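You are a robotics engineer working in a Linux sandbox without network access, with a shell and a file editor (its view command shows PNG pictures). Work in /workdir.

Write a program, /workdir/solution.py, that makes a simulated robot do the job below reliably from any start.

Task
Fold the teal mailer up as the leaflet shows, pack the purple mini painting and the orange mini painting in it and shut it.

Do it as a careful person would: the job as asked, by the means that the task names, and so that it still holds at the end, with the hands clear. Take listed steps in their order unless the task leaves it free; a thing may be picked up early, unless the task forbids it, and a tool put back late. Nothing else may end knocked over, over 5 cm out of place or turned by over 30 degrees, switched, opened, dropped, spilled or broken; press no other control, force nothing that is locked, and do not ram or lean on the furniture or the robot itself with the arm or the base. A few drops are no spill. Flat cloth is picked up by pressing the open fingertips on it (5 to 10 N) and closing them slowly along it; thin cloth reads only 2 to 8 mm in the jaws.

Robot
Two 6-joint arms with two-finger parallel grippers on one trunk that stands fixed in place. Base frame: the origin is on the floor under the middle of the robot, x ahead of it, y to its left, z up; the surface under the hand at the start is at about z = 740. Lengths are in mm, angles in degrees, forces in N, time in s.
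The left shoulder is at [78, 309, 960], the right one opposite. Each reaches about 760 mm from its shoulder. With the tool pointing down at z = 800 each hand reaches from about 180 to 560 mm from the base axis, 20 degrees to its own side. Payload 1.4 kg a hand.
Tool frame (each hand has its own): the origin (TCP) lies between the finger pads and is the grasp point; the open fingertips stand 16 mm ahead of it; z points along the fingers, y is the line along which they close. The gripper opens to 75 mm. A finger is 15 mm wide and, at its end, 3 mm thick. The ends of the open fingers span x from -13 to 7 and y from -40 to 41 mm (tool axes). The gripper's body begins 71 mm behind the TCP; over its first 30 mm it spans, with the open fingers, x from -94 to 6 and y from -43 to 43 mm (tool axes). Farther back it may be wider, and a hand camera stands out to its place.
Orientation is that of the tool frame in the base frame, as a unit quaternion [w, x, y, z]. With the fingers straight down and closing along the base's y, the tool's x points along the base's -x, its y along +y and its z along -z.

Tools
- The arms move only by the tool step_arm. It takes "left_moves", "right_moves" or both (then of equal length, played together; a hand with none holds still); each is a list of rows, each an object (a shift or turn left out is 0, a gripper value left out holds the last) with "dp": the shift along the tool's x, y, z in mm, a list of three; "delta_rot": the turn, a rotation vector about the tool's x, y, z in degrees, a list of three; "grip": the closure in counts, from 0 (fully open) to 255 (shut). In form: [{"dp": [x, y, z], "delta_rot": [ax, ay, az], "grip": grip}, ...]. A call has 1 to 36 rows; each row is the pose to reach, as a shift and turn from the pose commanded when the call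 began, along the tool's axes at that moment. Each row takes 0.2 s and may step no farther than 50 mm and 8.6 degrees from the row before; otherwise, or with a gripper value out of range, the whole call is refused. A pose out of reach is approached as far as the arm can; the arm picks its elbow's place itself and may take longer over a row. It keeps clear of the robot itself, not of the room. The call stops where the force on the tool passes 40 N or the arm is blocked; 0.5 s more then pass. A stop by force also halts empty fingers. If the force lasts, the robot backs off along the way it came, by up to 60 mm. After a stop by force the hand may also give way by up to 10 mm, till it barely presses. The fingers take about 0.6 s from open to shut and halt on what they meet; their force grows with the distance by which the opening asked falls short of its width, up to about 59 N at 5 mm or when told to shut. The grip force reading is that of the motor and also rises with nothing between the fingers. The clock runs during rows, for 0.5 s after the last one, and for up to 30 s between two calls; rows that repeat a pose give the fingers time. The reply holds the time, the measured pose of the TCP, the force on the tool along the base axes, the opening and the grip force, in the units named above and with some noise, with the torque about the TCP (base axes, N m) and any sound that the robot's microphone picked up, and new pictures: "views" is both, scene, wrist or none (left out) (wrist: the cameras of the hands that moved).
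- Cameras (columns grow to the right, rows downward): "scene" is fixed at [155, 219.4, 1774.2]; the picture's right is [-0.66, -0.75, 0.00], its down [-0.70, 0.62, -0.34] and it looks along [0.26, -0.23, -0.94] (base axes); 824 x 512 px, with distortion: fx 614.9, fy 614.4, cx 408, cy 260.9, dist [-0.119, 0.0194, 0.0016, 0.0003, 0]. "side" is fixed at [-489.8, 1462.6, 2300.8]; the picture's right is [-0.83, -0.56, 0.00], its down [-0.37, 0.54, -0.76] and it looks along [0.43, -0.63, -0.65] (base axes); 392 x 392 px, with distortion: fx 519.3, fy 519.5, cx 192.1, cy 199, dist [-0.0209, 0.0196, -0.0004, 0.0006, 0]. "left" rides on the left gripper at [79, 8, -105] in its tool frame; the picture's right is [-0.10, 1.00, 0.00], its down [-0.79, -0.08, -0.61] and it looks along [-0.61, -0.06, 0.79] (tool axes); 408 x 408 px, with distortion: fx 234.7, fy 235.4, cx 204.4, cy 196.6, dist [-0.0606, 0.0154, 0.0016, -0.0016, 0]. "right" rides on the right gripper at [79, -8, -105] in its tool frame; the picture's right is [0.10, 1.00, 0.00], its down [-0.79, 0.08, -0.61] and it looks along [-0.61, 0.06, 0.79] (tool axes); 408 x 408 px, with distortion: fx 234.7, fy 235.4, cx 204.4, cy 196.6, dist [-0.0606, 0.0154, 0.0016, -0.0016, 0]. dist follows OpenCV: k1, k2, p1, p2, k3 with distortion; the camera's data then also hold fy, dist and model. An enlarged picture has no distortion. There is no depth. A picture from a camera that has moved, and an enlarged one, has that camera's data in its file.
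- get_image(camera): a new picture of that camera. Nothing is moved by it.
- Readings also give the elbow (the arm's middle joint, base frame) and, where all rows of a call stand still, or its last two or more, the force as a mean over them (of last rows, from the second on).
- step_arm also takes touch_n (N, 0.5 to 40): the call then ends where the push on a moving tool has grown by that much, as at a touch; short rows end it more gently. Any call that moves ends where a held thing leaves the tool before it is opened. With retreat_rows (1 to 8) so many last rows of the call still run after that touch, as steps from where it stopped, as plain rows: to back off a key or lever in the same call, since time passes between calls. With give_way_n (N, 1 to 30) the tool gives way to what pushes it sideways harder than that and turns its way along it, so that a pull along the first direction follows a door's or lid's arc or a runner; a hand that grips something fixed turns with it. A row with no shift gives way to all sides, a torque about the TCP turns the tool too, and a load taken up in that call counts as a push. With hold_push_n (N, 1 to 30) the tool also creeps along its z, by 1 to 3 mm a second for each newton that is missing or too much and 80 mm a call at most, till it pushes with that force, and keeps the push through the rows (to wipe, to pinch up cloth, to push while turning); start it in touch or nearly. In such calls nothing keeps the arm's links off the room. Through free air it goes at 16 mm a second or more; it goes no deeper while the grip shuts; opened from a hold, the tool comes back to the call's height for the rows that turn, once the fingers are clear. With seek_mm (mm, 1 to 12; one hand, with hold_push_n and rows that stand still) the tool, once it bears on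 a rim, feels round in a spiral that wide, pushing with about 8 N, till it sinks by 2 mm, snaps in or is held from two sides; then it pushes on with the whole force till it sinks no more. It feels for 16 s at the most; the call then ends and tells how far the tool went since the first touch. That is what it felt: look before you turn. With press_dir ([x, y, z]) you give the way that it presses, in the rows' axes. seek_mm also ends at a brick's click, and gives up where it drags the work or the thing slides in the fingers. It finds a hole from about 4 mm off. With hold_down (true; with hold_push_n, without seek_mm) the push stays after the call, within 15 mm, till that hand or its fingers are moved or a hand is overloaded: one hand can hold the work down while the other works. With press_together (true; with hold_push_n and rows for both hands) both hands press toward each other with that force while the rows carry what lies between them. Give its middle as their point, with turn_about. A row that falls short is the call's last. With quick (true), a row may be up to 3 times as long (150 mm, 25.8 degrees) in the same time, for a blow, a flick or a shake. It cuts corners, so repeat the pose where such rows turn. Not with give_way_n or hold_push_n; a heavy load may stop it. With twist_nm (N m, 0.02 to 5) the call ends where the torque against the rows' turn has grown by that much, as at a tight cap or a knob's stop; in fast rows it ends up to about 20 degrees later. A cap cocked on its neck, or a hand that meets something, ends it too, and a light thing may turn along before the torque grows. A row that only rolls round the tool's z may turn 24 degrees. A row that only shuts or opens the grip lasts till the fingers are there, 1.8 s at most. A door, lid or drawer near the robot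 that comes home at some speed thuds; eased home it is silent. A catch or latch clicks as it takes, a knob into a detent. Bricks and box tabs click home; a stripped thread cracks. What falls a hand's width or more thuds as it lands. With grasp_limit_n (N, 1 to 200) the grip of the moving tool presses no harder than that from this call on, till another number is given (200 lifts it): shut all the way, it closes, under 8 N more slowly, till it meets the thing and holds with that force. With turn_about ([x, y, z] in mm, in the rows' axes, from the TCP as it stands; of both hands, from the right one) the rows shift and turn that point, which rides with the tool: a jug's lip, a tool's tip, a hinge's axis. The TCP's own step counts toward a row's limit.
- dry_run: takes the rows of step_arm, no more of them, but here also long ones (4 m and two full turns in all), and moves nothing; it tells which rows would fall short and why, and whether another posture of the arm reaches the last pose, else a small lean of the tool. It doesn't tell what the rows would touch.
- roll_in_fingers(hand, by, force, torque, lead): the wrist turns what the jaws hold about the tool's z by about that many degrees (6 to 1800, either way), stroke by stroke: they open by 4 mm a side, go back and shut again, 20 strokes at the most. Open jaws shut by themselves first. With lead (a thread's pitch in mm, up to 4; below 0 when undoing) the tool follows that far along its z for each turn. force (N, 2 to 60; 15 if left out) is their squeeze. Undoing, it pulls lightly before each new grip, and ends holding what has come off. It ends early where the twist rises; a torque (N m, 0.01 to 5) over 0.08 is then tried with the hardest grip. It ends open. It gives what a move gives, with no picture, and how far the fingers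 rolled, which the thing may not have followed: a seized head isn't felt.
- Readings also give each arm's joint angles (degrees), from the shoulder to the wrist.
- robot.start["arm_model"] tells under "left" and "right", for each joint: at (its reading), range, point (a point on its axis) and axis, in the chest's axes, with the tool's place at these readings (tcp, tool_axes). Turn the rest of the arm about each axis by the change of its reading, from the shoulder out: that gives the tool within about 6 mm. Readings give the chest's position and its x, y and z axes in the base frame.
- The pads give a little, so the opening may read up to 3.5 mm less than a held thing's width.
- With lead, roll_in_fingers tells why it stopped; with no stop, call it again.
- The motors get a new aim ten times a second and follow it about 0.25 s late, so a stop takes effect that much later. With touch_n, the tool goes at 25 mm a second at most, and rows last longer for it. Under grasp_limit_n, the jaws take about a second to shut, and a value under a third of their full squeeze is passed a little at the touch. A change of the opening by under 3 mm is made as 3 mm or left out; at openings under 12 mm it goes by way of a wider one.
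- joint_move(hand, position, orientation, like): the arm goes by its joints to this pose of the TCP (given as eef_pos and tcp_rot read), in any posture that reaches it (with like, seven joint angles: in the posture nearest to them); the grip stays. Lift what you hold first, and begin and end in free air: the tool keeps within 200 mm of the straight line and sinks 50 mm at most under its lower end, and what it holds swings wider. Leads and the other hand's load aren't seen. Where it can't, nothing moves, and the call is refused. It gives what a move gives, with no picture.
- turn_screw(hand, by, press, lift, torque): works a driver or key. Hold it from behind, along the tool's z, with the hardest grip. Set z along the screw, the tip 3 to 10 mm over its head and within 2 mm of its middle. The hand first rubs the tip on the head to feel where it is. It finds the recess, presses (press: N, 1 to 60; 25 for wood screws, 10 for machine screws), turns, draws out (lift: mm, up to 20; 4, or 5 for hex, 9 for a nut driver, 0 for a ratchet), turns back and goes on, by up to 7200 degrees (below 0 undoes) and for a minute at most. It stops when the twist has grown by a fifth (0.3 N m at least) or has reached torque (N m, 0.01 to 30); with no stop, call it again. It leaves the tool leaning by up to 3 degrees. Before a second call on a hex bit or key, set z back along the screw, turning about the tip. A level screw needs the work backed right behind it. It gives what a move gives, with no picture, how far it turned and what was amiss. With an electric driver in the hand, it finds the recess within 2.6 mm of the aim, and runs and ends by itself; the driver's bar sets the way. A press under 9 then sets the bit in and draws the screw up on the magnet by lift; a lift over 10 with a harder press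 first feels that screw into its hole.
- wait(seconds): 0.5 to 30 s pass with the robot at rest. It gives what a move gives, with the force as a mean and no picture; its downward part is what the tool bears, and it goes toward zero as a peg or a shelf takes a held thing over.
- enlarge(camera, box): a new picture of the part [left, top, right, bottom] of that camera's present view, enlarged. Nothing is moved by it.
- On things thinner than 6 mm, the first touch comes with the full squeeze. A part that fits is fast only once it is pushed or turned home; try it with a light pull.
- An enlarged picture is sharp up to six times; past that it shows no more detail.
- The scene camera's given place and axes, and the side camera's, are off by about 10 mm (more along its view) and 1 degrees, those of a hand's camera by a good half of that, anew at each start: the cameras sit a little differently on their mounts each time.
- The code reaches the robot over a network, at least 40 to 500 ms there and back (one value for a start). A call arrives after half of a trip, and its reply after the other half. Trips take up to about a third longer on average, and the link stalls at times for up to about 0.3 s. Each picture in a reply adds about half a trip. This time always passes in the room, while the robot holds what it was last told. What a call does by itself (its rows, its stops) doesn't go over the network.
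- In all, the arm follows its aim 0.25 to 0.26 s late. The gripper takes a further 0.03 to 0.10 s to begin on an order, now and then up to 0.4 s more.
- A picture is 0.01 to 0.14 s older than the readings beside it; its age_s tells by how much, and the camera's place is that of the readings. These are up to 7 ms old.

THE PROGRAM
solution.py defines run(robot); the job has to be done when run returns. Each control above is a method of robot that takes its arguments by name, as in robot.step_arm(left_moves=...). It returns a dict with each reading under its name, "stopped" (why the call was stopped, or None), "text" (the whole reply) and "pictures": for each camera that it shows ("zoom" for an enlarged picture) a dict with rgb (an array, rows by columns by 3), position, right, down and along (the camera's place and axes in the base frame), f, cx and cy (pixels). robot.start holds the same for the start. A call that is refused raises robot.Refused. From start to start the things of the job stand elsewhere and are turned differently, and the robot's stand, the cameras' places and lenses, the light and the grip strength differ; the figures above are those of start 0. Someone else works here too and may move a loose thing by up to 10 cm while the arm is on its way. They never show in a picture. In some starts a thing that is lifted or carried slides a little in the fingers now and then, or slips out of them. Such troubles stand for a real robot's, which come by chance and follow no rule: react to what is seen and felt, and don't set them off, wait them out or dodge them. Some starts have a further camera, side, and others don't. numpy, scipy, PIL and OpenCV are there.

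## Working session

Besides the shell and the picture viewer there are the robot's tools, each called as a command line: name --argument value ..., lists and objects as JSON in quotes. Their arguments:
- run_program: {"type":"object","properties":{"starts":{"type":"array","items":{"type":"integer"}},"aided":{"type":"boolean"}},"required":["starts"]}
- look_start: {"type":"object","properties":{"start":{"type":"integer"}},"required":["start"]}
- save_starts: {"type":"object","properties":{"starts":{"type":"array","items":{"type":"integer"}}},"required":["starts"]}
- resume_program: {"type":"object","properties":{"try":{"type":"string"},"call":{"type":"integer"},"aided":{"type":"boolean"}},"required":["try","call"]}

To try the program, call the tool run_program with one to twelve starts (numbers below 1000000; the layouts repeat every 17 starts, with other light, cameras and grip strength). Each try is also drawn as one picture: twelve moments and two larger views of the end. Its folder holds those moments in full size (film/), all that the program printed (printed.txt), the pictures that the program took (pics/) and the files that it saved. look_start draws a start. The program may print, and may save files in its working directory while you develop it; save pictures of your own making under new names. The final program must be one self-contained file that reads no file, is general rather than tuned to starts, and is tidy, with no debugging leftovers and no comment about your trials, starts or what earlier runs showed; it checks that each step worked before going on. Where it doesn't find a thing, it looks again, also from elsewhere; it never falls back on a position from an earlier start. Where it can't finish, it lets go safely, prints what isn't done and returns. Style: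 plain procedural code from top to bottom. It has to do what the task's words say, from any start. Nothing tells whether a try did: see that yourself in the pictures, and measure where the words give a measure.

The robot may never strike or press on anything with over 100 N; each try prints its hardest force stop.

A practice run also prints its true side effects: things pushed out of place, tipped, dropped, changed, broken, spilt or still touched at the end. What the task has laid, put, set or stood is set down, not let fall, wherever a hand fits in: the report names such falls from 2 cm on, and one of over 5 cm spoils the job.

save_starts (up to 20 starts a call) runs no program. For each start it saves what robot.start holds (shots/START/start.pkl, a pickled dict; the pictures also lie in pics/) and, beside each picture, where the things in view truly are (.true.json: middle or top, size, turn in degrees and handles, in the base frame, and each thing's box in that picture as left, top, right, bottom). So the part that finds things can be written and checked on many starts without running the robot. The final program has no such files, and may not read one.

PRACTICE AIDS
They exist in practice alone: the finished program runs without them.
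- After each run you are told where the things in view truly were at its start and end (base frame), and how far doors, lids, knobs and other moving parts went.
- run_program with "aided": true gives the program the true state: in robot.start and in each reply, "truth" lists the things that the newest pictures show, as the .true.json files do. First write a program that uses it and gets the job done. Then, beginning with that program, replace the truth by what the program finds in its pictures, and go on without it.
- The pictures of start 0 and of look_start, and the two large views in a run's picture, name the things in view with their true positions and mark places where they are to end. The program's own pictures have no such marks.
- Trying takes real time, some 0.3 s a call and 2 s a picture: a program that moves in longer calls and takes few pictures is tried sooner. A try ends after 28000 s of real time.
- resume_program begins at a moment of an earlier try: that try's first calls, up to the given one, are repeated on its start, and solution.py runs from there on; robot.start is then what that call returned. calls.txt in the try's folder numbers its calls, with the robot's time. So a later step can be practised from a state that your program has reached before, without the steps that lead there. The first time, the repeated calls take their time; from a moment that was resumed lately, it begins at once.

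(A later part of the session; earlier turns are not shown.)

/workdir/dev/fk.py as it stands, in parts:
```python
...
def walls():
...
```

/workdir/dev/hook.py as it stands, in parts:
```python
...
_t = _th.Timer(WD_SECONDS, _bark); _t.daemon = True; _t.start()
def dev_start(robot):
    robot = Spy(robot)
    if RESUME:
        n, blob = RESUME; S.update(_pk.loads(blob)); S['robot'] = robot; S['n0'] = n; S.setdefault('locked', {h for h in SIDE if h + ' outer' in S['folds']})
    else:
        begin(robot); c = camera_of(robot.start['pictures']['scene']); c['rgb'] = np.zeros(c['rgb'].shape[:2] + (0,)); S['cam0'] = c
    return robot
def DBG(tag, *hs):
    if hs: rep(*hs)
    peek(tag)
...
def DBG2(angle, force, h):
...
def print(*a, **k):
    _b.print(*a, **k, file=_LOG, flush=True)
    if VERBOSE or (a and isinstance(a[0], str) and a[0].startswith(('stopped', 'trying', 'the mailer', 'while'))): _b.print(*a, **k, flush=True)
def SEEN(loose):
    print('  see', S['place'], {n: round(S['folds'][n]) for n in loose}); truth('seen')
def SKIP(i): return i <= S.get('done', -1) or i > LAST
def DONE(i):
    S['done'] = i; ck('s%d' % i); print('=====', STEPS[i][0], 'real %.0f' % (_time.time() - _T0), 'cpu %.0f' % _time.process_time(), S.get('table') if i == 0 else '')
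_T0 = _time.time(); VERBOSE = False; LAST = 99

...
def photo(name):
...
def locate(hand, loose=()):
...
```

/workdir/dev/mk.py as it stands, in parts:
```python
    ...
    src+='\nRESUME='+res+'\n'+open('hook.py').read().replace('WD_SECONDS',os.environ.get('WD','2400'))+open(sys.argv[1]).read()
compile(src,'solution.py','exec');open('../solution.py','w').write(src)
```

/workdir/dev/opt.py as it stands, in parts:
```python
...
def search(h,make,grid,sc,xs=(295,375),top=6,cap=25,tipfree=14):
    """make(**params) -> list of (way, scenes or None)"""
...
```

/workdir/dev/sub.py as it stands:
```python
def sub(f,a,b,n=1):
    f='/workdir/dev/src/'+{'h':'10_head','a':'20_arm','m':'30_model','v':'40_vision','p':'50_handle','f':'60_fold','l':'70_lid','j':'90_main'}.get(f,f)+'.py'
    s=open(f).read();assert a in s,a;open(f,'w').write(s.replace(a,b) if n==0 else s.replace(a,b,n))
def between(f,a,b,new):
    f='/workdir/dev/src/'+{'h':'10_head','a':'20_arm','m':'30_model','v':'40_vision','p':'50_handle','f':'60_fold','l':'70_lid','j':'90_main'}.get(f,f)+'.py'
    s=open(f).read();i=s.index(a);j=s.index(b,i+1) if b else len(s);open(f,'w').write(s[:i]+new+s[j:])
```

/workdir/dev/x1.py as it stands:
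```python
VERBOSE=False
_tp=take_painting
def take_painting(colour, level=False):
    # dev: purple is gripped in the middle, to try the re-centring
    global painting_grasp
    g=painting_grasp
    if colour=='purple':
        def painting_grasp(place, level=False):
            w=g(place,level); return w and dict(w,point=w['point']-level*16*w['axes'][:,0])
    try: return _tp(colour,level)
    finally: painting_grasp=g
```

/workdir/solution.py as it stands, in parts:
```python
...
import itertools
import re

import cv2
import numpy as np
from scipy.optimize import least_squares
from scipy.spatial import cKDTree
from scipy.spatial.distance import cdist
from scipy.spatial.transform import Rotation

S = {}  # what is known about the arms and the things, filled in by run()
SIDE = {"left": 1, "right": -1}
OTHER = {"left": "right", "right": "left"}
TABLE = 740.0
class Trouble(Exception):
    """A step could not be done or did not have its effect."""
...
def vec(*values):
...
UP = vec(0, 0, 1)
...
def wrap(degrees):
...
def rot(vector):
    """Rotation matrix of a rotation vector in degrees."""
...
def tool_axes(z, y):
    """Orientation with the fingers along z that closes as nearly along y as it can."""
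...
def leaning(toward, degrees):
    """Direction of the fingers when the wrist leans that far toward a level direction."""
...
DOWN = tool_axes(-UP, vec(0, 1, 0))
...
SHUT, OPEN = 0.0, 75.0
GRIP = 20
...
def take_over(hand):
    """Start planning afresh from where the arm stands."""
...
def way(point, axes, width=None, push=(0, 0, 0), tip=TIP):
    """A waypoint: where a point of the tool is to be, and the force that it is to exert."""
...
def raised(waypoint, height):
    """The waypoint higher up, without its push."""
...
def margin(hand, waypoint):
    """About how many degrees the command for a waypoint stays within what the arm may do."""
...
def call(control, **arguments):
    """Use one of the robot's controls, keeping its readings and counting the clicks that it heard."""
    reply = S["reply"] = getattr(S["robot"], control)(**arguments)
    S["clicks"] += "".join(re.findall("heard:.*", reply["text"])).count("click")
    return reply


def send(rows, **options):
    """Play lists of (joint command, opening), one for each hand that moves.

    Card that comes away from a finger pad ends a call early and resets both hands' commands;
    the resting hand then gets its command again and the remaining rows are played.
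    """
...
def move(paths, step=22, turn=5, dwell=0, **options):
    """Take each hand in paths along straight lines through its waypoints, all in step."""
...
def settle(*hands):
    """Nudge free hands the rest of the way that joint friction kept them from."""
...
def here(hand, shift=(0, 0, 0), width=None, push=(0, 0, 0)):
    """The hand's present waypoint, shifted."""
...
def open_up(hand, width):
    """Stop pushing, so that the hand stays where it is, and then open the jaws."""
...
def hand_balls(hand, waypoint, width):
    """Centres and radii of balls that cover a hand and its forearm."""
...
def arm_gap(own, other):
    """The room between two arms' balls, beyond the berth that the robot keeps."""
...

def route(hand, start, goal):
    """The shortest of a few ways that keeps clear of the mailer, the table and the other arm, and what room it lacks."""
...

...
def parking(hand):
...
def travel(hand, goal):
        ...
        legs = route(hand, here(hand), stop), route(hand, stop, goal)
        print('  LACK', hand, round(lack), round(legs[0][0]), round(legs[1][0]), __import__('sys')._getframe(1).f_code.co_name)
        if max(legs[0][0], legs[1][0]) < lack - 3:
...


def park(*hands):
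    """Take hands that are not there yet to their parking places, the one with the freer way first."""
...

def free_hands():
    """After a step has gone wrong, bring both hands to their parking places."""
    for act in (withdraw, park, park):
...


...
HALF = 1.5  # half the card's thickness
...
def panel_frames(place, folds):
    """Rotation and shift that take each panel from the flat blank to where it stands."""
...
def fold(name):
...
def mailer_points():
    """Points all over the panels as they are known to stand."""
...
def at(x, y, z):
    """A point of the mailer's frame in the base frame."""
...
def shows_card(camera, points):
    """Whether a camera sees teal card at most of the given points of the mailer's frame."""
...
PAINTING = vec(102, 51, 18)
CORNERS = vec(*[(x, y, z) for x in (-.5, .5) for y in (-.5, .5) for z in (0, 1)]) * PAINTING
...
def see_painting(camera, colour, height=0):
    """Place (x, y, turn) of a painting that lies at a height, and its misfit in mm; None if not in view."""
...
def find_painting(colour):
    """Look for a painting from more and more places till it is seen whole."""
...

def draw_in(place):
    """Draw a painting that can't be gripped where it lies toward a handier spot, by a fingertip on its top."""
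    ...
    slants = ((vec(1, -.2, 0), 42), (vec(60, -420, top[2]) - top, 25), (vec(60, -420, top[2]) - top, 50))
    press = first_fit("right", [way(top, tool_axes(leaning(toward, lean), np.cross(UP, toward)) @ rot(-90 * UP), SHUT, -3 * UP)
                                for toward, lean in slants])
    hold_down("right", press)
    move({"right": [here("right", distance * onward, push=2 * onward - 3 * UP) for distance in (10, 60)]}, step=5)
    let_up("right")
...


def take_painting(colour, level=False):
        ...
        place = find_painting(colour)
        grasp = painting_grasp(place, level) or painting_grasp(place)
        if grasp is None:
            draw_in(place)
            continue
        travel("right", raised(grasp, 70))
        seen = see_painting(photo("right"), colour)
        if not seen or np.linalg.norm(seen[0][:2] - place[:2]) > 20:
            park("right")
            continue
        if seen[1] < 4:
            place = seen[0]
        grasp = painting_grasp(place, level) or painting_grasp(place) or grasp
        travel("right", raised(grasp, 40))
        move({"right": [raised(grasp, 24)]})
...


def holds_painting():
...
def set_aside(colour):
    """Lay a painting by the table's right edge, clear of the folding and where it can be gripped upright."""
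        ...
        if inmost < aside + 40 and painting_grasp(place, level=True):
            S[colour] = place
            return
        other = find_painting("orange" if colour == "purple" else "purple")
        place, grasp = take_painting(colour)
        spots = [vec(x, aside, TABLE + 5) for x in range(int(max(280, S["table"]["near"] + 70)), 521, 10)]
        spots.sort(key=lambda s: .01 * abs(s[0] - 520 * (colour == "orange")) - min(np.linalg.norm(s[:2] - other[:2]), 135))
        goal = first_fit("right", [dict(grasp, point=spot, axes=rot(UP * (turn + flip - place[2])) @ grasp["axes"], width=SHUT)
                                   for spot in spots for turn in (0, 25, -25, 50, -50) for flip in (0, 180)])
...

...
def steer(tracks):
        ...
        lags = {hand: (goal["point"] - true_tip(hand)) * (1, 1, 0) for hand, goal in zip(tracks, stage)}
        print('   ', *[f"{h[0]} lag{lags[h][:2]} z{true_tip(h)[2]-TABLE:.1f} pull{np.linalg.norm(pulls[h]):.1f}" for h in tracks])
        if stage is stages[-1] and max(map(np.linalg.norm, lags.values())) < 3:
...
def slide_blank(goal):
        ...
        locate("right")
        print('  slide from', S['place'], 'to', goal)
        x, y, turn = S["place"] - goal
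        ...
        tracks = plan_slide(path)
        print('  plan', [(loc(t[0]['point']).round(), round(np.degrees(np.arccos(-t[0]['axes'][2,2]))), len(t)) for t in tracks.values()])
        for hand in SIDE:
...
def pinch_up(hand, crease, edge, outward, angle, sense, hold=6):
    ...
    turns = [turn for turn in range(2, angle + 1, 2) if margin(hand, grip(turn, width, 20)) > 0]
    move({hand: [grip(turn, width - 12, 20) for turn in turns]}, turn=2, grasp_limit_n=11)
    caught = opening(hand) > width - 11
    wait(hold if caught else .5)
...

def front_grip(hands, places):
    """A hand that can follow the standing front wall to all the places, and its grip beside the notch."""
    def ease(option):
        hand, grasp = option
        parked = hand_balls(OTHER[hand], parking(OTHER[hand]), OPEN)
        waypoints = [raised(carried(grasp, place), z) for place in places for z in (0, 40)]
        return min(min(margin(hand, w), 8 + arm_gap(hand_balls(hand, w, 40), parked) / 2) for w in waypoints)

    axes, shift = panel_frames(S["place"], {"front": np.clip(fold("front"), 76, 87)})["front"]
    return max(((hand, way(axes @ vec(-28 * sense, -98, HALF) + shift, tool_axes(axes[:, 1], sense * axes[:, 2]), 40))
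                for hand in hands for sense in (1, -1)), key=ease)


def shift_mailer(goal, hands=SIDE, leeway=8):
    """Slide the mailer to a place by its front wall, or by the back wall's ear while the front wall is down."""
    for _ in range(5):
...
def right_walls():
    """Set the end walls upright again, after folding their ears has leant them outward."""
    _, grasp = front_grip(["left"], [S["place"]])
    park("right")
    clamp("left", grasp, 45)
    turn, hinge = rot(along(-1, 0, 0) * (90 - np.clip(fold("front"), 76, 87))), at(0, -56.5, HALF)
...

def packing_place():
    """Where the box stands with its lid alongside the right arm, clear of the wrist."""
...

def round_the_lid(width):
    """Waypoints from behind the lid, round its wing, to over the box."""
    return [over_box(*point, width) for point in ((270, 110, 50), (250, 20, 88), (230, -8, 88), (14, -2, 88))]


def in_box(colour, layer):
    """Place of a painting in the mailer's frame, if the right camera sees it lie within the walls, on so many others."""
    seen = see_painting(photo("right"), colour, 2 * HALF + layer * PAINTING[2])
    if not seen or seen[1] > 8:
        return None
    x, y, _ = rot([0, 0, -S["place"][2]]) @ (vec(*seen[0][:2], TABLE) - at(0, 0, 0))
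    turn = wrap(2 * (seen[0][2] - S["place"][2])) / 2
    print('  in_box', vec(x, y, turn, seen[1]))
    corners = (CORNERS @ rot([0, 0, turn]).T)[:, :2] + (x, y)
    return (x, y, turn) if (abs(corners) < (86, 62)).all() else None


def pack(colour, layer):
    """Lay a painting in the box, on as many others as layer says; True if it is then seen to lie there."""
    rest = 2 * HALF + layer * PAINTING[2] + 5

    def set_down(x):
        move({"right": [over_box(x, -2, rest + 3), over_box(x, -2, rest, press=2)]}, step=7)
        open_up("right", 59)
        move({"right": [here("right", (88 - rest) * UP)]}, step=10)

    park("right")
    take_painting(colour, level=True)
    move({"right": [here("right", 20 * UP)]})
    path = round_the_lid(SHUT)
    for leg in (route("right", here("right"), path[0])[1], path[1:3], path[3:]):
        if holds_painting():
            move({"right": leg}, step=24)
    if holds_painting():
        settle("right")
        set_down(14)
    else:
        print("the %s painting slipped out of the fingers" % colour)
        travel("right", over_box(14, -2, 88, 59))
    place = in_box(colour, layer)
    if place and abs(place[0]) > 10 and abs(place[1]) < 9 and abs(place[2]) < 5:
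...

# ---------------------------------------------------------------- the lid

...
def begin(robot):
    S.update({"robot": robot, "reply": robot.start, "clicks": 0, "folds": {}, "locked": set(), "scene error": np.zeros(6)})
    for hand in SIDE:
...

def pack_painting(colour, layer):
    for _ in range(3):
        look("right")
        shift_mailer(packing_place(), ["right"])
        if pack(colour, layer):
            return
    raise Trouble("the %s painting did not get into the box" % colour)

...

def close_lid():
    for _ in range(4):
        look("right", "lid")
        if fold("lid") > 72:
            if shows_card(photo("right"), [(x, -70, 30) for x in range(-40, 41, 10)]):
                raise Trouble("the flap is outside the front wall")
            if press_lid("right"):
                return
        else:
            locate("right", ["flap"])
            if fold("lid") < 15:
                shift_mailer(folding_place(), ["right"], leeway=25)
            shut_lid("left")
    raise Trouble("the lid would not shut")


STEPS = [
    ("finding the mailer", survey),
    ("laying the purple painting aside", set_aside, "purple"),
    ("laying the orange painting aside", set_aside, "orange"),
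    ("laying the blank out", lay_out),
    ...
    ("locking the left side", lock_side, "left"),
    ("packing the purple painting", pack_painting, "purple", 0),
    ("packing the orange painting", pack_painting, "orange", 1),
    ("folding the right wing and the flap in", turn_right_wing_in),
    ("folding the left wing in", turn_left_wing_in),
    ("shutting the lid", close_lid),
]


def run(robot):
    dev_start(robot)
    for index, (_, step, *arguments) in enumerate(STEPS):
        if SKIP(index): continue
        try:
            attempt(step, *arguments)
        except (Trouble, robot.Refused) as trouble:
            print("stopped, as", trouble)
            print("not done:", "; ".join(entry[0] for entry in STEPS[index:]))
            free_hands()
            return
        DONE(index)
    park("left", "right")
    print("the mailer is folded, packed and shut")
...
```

```bash
cd /workdir/dev; rm -f ../solution.py; python3 - <<'EOF'
from sub import *
sub('a','''def route(hand, start, goal):''','''def card_gap(hand, waypoint):
    """How far a hand stays from the mailer, once that has begun to stand up."""
    centres, radii = hand_balls(hand, waypoint, waypoint["width"])
    return (cdist(centres, mailer_points()).min(1) - radii).min()


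def route(hand, start, goal):''')
between('p','def painting_grasp(','def draw_in(','''def grasp_room(waypoint):
    """How easily the right hand comes down to a waypoint without touching the mailer."""
    return min(measure("right", raised(waypoint, z)) for z in (0, 70) for measure in (margin, card_gap))


def painting_grasp(place, level=False):
    """The least slanted waypoint that takes a painting across its width, or None.

    The level grasp, for packing, is off the middle, so that the gripper's body clears the box's left wall.
    """
    slants = [(0, 0)] if level else sorted(((a, b) for a in range(-15, 16, 5) for b in range(-35, 26, 5)),
                                           key=lambda slant: 3 * abs(slant[0]) + abs(slant[1]))
    for slant in slants:
        turns = [rot(UP * (place[2] + flip)) @ DOWN @ rot([*slant, 0]) for flip in (0, 180)]
        best = max((way(vec(*place[:2], TABLE + 5) + level * 13 * axes[:, 0], axes, 68) for axes in turns), key=grasp_room)
        if grasp_room(best) > 3:
            return best
    return None


''')
sub('p','''    press = first_fit("right", [way(top, tool_axes(leaning(toward, lean), np.cross(UP, toward)) @ rot(-90 * UP), SHUT, -3 * UP)
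                                for toward, lean in slants])
    hold_down("right", press)
''','''    presses = [way(top, tool_axes(leaning(toward, lean), np.cross(UP, toward)) @ rot(-90 * UP), SHUT, -3 * UP)
               for toward, lean in slants]
    hold_down("right", first_fit("right", [press for press in presses if card_gap("right", press) > 0] or presses))
''')
sub('p','''        grasp = painting_grasp(place, level) or painting_grasp(place)
        if grasp is None:
            draw_in(place)
            continue
''','''        grasp = painting_grasp(place, level)
        if grasp is None:
            if level:
                set_aside(colour)
            else:
                draw_in(place)
            continue
''')
sub('p','''        if seen[1] < 4:
            place = seen[0]
        grasp = painting_grasp(place, level) or painting_grasp(place) or grasp
''','''        if seen[1] < 4:
            grasp = painting_grasp(seen[0], level) or dict(grasp, point=grasp["point"] + (seen[0] - place) * (1, 1, 0))
            place = seen[0]
''')
sub('p','''            S[colour] = place
''','')
sub('p','''        other = find_painting("orange" if colour == "purple" else "purple")
''','''        others = [find_painting(other) for other in ("purple", "orange") if other not in (colour, *S["packed"])]
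''')
sub('p','''        spots.sort(key=lambda s: .01 * abs(s[0] - 520 * (colour == "orange")) - min(np.linalg.norm(s[:2] - other[:2]), 135))
''','''        spots.sort(key=lambda spot: .01 * abs(spot[0] - 520 * (colour == "orange"))
                   - min([135] + [np.linalg.norm(spot[:2] - other[:2]) for other in others]))
''')
between('f','def front_grip(','def shift_mailer(','''def front_grip(hands, places):
    """A hand that can follow the standing front wall to all the places, one of hands if possible, and its grip beside the notch."""
    def ease(option):
        hand, grasp = option
        parked = hand_balls(OTHER[hand], parking(OTHER[hand]), OPEN)
        waypoints = [raised(carried(grasp, place), z) for place in places for z in (0, 40)]
        room = min(min(margin(hand, w), 8 + arm_gap(hand_balls(hand, w, 40), parked) / 2) for w in waypoints)
        return room if hand in hands else min(room, 1)

    axes, shift = panel_frames(S["place"], {"front": np.clip(fold("front"), 76, 87)})["front"]
    return max(((hand, way(axes @ vec(-28 * sense, -98, HALF) + shift, tool_axes(axes[:, 1], sense * axes[:, 2]), 40))
                for hand in SIDE for sense in (1, -1)), key=ease)


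''')
sub('f','''    _, grasp = front_grip(["left"], [S["place"]])
    park("right")
''','''    hand, grasp = front_grip(["left"], [S["place"]])
    if hand != "left":
        raise Trouble("the left hand can't reach the front wall")
    park("right")
''')
between('l','def round_the_lid(','# ---------------------------------------------------------------- the lid','''def round_the_lid(width):
    """Waypoints from where the right hand is, behind the lid and round its wing, to over the box."""
    path = [over_box(*point, width) for point in ((270, 110, 50), (250, 20, 90), (230, -8, OVER_WALLS), (14, -2, OVER_WALLS))]
    return route("right", here("right"), path[0])[1] + path[1:]


def packed_place(name, colour):
    """Where a camera sees a painting lie on those in the box (x, y, turn in the mailer's frame), or None."""
    seen = see_painting(photo(name), colour, 2 * HALF + len(S["packed"]) * PAINTING[2])
    if not seen:
        return None
    x, y, _ = rot([0, 0, -S["place"][2]]) @ (vec(*seen[0][:2], TABLE) - at(0, 0, 0))
    turn = wrap(2 * (seen[0][2] - S["place"][2])) / 2
    NOTE('  packed_place', name, vec(x, y, turn, seen[1]))
    corners = (CORNERS @ rot([0, 0, turn]).T)[:, :2] + (x, y)
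    return (x, y, turn) if seen[1] < 8 and (abs(corners) < (88, 62)).all() else None


def pack(colour):
    """Lay a painting in the box, on any that is there; True if it is then seen to lie within the walls."""
    rest = 2 * HALF + len(S["packed"]) * PAINTING[2] + 5

    def set_down(x):
        move({"right": [over_box(x, -2, rest + 3), over_box(x, -2, rest, press=2)]}, step=7)
        open_up("right", 59)
        move({"right": [here("right", (88 - rest) * UP)]}, step=10)

    park("right")
    if not packed_place("scene", colour):
        take_painting(colour, level=True)
        move({"right": [here("right", 20 * UP)]})
    move({"right": round_the_lid(None)}, step=24)
    if holds_painting():
        settle("right")
        set_down(14)
    else:
        move({"right": [over_box(14, -2, 88, 59)]}, dwell=3, grasp_limit_n=200)
    place = packed_place("right", colour)
    if place and abs(place[0]) > 10 and abs(place[1]) < 9 and abs(place[2]) < 5:
        # Off the middle it would be in a wing's way.
        grasp = over_box(14 + max(place[0], 0), place[1], rest, 62)
        move({"right": [raised(grasp, 25)]}, step=10)
        settle("right")
        move({"right": [grasp]}, step=7)
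        move({"right": [dict(grasp, width=SHUT)]}, dwell=4, grasp_limit_n=GRIP)
        move({"right": [here("right", 3 * UP)]})
        set_down(14 + max(-place[0], 0))
        place = packed_place("right", colour)
    move({"right": [over_box(230, -8, OVER_WALLS, 59)]}, step=30)
    DBG('packed')
    before = S["place"]
    look("right")
    return place is not None and np.linalg.norm(wrap(S["place"] - before)) < 20


''')
sub('l','''def packing_place():''','''OVER_WALLS = 100  # height of the fingertips that carry a painting into the box


def packing_place():''')
sub('j','''def pack_painting(colour, layer):
    for _ in range(3):
        look("right")
        shift_mailer(packing_place(), ["right"])
        if pack(colour, layer):
            return
''','''def pack_painting(colour):
    look("right")
    for _ in range(4):
        shift_mailer(packing_place(), ["right"])
        if pack(colour):
            S["packed"].append(colour)
            return
''')
sub('j','pack_painting, "purple", 0)','pack_painting, "purple")')
sub('j','pack_painting, "orange", 1)','pack_painting, "orange")')
sub('j','''"locked": set(), "scene error": np.zeros(6)})''','''"locked": set(), "packed": [],
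              "scene error": np.zeros(6)})''')
sub('a',"print('  LACK'","NOTE('  LACK'")
sub('p',"print('   ', *[","NOTE('   ', *[")
sub('p',"print('  slide from'","NOTE('  slide from'")
sub('p',"print('  plan'","NOTE('  plan'")
s=open('hook.py').read()
s=s.replace("def SEEN(loose):","def NOTE(*a): print(*a)\ndef SEEN(loose):").replace("S.setdefault('locked',","S.setdefault('packed', ['purple', 'orange'][:max(0, S.get('done', 0) - 10)]); S.setdefault('locked',")
open('hook.py','w').write(s)
EOF
echo "VERBOSE=True;LAST=12" > x1.py; python3 mk.py x1.py 099_start69:s11
```

```text
resume 099_start69 call 663
```

```bash
cd /workdir/dev; rm -f ../solution.py; python3 - <<'EOF'
from sub import *
sub('l','round_the_lid(None)','round_the_lid()')
sub('l','def round_the_lid(width):','def round_the_lid():')
sub('l','[over_box(*point, width) for point in ((270','[over_box(*point) for point in ((270')
EOF
python3 mk.py x1.py 099_start69:s11
```

```text
resume 099_start69 call 663
```

resume_program --try "099_start69" --call 663 --aided true

```text
start 69: the program ran to its end; ended at 1238 s after 64 calls; force stops 0; side effects: none; picture: runs/100_start69/film.png
truly, at the start (base frame, mm): teal mailer middle [335.0, 201.0, 741.0], turned -132.0 degrees; purple mini painting middle [255.0, -224.0, 749.0], turned 115.0 degrees; teal mailer inside top [338.0, 198.0, 743.0], turned -132.0 degrees; orange mini painting middle [385.0, -144.0, 749.0], turned 16.0 degrees; teal mailer right outer wall middle [254.0, 112.0, 741.0], turned to -0.0 degrees (shut 90.0, open 0.0); teal mailer right wall top middle [230.0, 86.0, 741.0], turned to 0.0 degrees (shut 90.0, open 0.0); teal mailer right front ear middle [197.0, 178.0, 741.0], turned to -0.0 degrees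 (shut 90.0, open 0.0); teal mailer right back ear middle [325.0, 61.0, 741.0], turned to 0.0 degrees (shut 90.0, open 0.0); teal mailer front wall middle [270.0, 260.0, 741.0], turned to 0.0 degrees (shut 90.0, open 0.0); teal mailer back wall middle [400.0, 141.0, 741.0], turned to -0.0 degrees (shut 90.0, open 0.0); teal mailer right inner wall middle [207.0, 61.0, 741.0], turned to 0.0 degrees (shut 90.0, open 0.0); teal mailer left outer wall middle [416.0, 289.0, 741.0], turned to -0.0 degrees (shut 90.0, open 0.0); teal mailer right lid wing middle [396.0, 9.0, 741.0], turned to 0.0 degrees (shut 90.0, open 0.0); teal mailer lid middle [464.0, 83.0, 741.0], turned to -0.0 degrees (shut 90.0, open 0.0); teal mailer left front ear middle [345.0, 340.0, 741.0], turned to -0.0 degrees (shut 90.0, open 0.0); teal mailer left back ear middle [473.0, 224.0, 741.0], turned to 0.0 degrees (shut 90.0, open 0.0)
truly, at the end (base frame, mm): teal mailer middle [376.0, 27.0, 741.0], turned -129.0 degrees; purple mini painting middle [371.0, 25.0, 752.0], turned -129.0 degrees; teal mailer inside top [379.0, 24.0, 743.0], turned -129.0 degrees; orange mini painting middle [373.0, 29.0, 770.0], turned 50.0 degrees; teal mailer right lid wing middle [360.0, -89.0, 860.0], turned to -8.2 degrees (shut 90.0, open 0.0); teal mailer right wall top middle [323.0, -39.0, 805.0], turned to 87.9 degrees (shut 90.0, open 0.0); teal mailer tuck flap middle [421.0, -10.0, 942.0], turned to -0.7 degrees (shut 90.0, open 0.0); teal mailer right back ear middle [347.0, -59.0, 772.0], turned to 89.5 degrees (shut 90.0, open 0.0); teal mailer right outer wall middle [321.0, -42.0, 773.0], turned to 89.6 degrees (shut 90.0, open 0.0); teal mailer right inner wall middle [325.0, -36.0, 774.0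], turned to 91.5 degrees (shut 90.0, open 0.0); teal mailer lid middle [421.0, -9.0, 859.0], turned to -0.2 degrees (shut 90.0, open 0.0); teal mailer right front ear middle [298.0, -19.0, 772.0], turned to 89.5 degrees (shut 90.0, open 0.0); teal mailer left front ear middle [405.0, 113.0, 772.0], turned to 89.5 degrees (shut 90.0, open 0.0); teal mailer left wall top middle [430.0, 93.0, 804.0], turned to 91.8 degrees (shut 90.0, open 0.0); teal mailer front wall middle [332.0, 63.0, 773.0], turned to 89.4 degrees (shut 90.0, open 0.0); teal mailer back wall middle [420.0, -9.0, 773.0], turned to 89.8 degrees (shut 90.0, open 0.0)
truly, parts that move: teal mailer right outer wall turns from 90 (shut) to 0 (open) degrees: -0 at the start, -6.1 to 91.7 on the way, 89.6 at the end; teal mailer right wall top turns from 90 (shut) to 0 (open) degrees: 0 at the start, 0 to 93.5 on the way, 87.9 at the end; teal mailer right front ear turns from 90 (shut) to 0 (open) degrees: -0 at the start, -8.9 to 159.1 on the way, 89.5 at the end; teal mailer right back ear turns from 90 (shut) to 0 (open) degrees: 0 at the start, -5 to 150.9 on the way, 89.5 at the end; teal mailer front wall turns from 90 (shut) to 0 (open) degrees: 0 at the start, 0 to 139.2 on the way, 89.4 at the end; teal mailer back wall turns from 90 (shut) to 0 (open) degrees: -0 at the start, -0.7 to 123.3 on the way, 89.8 at the end; teal mailer right inner wall turns from 90 (shut) to 0 (open) degrees: 0 at the start, 0 to 106.6 on the way, 91.5 at the end; teal mailer left outer wall turns from 90 (shut) to 0 (open) degrees: -0 at the start, -0.1 to 90.5 on the way, 89.6 at the end
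  see [ 378.    25.  -129.5] {}
  T1147 seen box [376.0, 27.0, 741.0] -129.0 0 BW=90 FW=89 LIW=88 LWTp=92 RBE=90 RFE=90 RIW=92 RLW=-8 ROW=90 RWTp=88
  packed_place scene [180.9 332.6 -50.4   2.5]
  packed_place right [-2.2 -5.5  0.7  1.7]
  T1231 packed box [376.0, 27.0, 741.0] -129.0 0 BW=90 FW=89 LFE=90 LIW=88 LOW=90 LWTp=92 RBE=90 RFE=90 RIW=92 RLW=-8 ROW=90 RWTp=88
  see [ 378.3   24.6 -129.5] {}
  T1234 seen box [376.0, 27.0, 741.0] -129.0 0 BW=90 FW=89 LFE=90 LIW=88 LOW=90 LWTp=92 RBE=90 RFE=90 RIW=92 RLW=-8 ROW=90 RWTp=88
== ck s12 726 t1234
===== packing the orange painting real 1185 cpu 3 
the mailer is folded, packed and shut
```

```bash
cd /workdir/dev; rm -f ../solution.py; python3 - <<'EOF'
from sub import *
sub('a','''    reply = S["reply"] = getattr(S["robot"], control)(**arguments)
''','''    try:
        reply = S["reply"] = getattr(S["robot"], control)(**arguments)
    except S["robot"].Refused as refusal:
        for hand in SIDE:
            take_over(hand)
        raise Trouble("a move was refused: %s" % refusal)
''')
sub('a','''            done = min(total - 1, done + max(0, int(re.search(r"in row (\\d+)", reply["text"])[1]) - 1 - extra))
''','''            stopped_in = max(map(int, re.findall(r"stopped in row (\\d+)", reply["text"])), default=33 + extra)
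            done = min(total - 1, done + max(0, stopped_in - 1 - extra))
''')
sub('a','''    Card that comes away from a finger pad ends a call early and resets both hands' commands;
    the resting hand then gets its command again and the remaining rows are played.''','''    Whatever comes away from a finger pad, even loose card, ends a call early and resets both hands'
    commands; the resting hand then gets its command again and the remaining rows are played.''')
between('a','def free_hands(',None,'''def reset_posture(hand):
    """Bring the arm's posture and the robot's commanded pose back in line with the plan."""
    tcp, axes = S[hand]["command"]
    x, y, z, w = Rotation.from_matrix(axes).as_quat()
    call("joint_move", hand=hand, position=tcp.tolist(), orientation=[w, x, y, z])


def free_hands():
    """After a step has gone wrong, bring both hands to their parking places; one that holds the mailer down lets go last."""
    hands = sorted(("right", "left"), key=lambda hand: S[hand]["push"][2] < -2)
    for act in (withdraw, park, park, reset_posture):
        for hand in hands:
            try:
                act(hand)
            except Trouble as trouble:
                print("while freeing the %s hand, %s" % (hand, trouble))

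''')
sub('f','''    move({hand: [grip(turn, width - 12, 20) for turn in turns]}, turn=2, grasp_limit_n=11)
''','''    if not turns:
        raise Trouble("the %s hand can't roll about the crease" % hand)
    move({hand: [grip(turn, width - 12, 20) for turn in turns]}, turn=2, grasp_limit_n=11)
''')
between('j','def close_lid(','STEPS = [','''def close_lid():
    pressed = False
    for _ in range(5):
        look("right", "lid")
        if fold("lid") > 72:
            if shows_card(photo("right"), [(x, -70, 30) for x in range(-40, 41, 10)]):
                raise Trouble("the flap is outside the front wall")
            if pressed and fold("lid") > 82:
                return
            pressed = press_lid("right")
        else:
            pressed = False
            locate("right", ["flap"])
            if fold("lid") < 15:
                shift_mailer(folding_place(), ["right"], leeway=25)
            shut_lid("left")
    raise Trouble("the lid would not shut")


''')
between('j','def run(robot):',None,'''def run(robot):
    begin(robot)
    for index, (_, step, *arguments) in enumerate(STEPS):
        try:
            attempt(step, *arguments)
        except Trouble as trouble:
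            print("stopped, as", trouble)
            print("not done:", "; ".join(entry[0] for entry in STEPS[index:]))
            free_hands()
            return
    free_hands()
    print("the mailer is folded, packed and shut")
''')
sub('j','''    free_hands()
    print("the mailer is folded''','''    attempt(park, "left", "right")
    print("the mailer is folded''')
s=open('hook.py').read()
s=s.replace("def dev_start(robot):","_begin = begin\ndef begin(robot):").replace("        begin(robot); c = camera_of","        _begin(robot); c = camera_of").replace("    return robot\n","    return robot\ndev_start = begin\n")
s=s.replace("_T0 = _time.time();","""def _wrap(i, step):
    def f(*a):
        if SKIP(i): return
        step(*a); DONE(i)
    return f
STEPS = [(e[0], _wrap(i, e[1]), *e[2:]) for i, e in enumerate(STEPS)]
_T0 = _time.time();""").replace("'the mailer', 'while'","'the mailer', 'while', 'not done'")
open('hook.py','w').write(s)
s=open('mk.py').read()
s=s.replace("compile(src,","""else:
    import re
    src=re.sub(r'(?m)^ *(DBG|DBG2|rep|truth|SEEN|NOTE)\\(.*\\)\\n','',src)
    src=re.sub(r'\\n+(# -{20,} )',r'\\n\\n\\n\\1',src)
compile(src,""")
open('mk.py','w').write(s)
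EOF
python3 mk.py; grep -n "DBG\|SEEN\|NOTE\|truth\|rep(\|loc(\|print(" ../solution.py; wc ../solution.py
cat > /tmp/undef.py <<'EOF'
import ast,builtins,sys,collections
t=ast.parse(open('/workdir/solution.py').read())
d=set(dir(builtins));u=collections.Counter()
for n in ast.walk(t):
    if isinstance(n,(ast.FunctionDef,ast.ClassDef)): d.add(n.name)
    elif isinstance(n,ast.arg): d.add(n.arg)
    elif isinstance(n,ast.alias): d.add((n.asname or n.name).split('.')[0])
    elif isinstance(n,ast.ExceptHandler) and n.name: d.add(n.name)
    elif isinstance(n,ast.Name):
        if isinstance(n.ctx,ast.Store): d.add(n.id)
        else: u[n.id]+=1
print('undefined',set(u)-d)
top=[n.name for n in t.body if isinstance(n,ast.FunctionDef)]+[x.id for n in t.body if isinstance(n,ast.Assign) for tt in n.targets for x in ast.walk(tt) if isinstance(x,ast.Name)]
print('unused',[n for n in top if not u[n]], 'dups',[n for n,c in collections.Counter(top).items() if c>1])
for f in t.body:
    if isinstance(f,ast.FunctionDef):
        st={x.id for x in ast.walk(f) if isinstance(x,ast.Name) and isinstance(x.ctx,ast.Store)}|{a.arg for a in ast.walk(f) if isinstance(a,ast.arg)}
        ld={x.id for x in ast.walk(f) if isinstance(x,ast.Name) and isinstance(x.ctx,ast.Load)}
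        if st-ld-{'_'}: print(f.name,st-ld-{'_'})
print('long',sum(len(l)>131 for l in open('/workdir/solution.py')))
EOF
python3 /tmp/undef.py; echo "" > x0.py; WD=20000 python3 mk.py x0.py
```

```text
473:                print("while freeing the %s hand, %s" % (hand, trouble))
1827:            print("trying again, as", trouble)
1998:            print("stopped, as", trouble)
1999:            print("not done:", "; ".join(entry[0] for entry in STEPS[index:]))
2003:    print("the mailer is folded, packed and shut")
 2003 11786 91128 ../solution.py
undefined set()
unused ['run'] dups []
long 7
```

```bash
cd /workdir/dev; rm -f ../solution.py; python3 - <<'EOF'
from sub import *
sub('j','''    attempt(park, "left", "right")
''','')
sub('j','''    ("shutting the lid", close_lid),
''','''    ("shutting the lid", close_lid),
    ("taking the hands away", park, "left", "right"),
''')
EOF
WD=20000 python3 mk.py x0.py && echo ok
```

```text
ok
```

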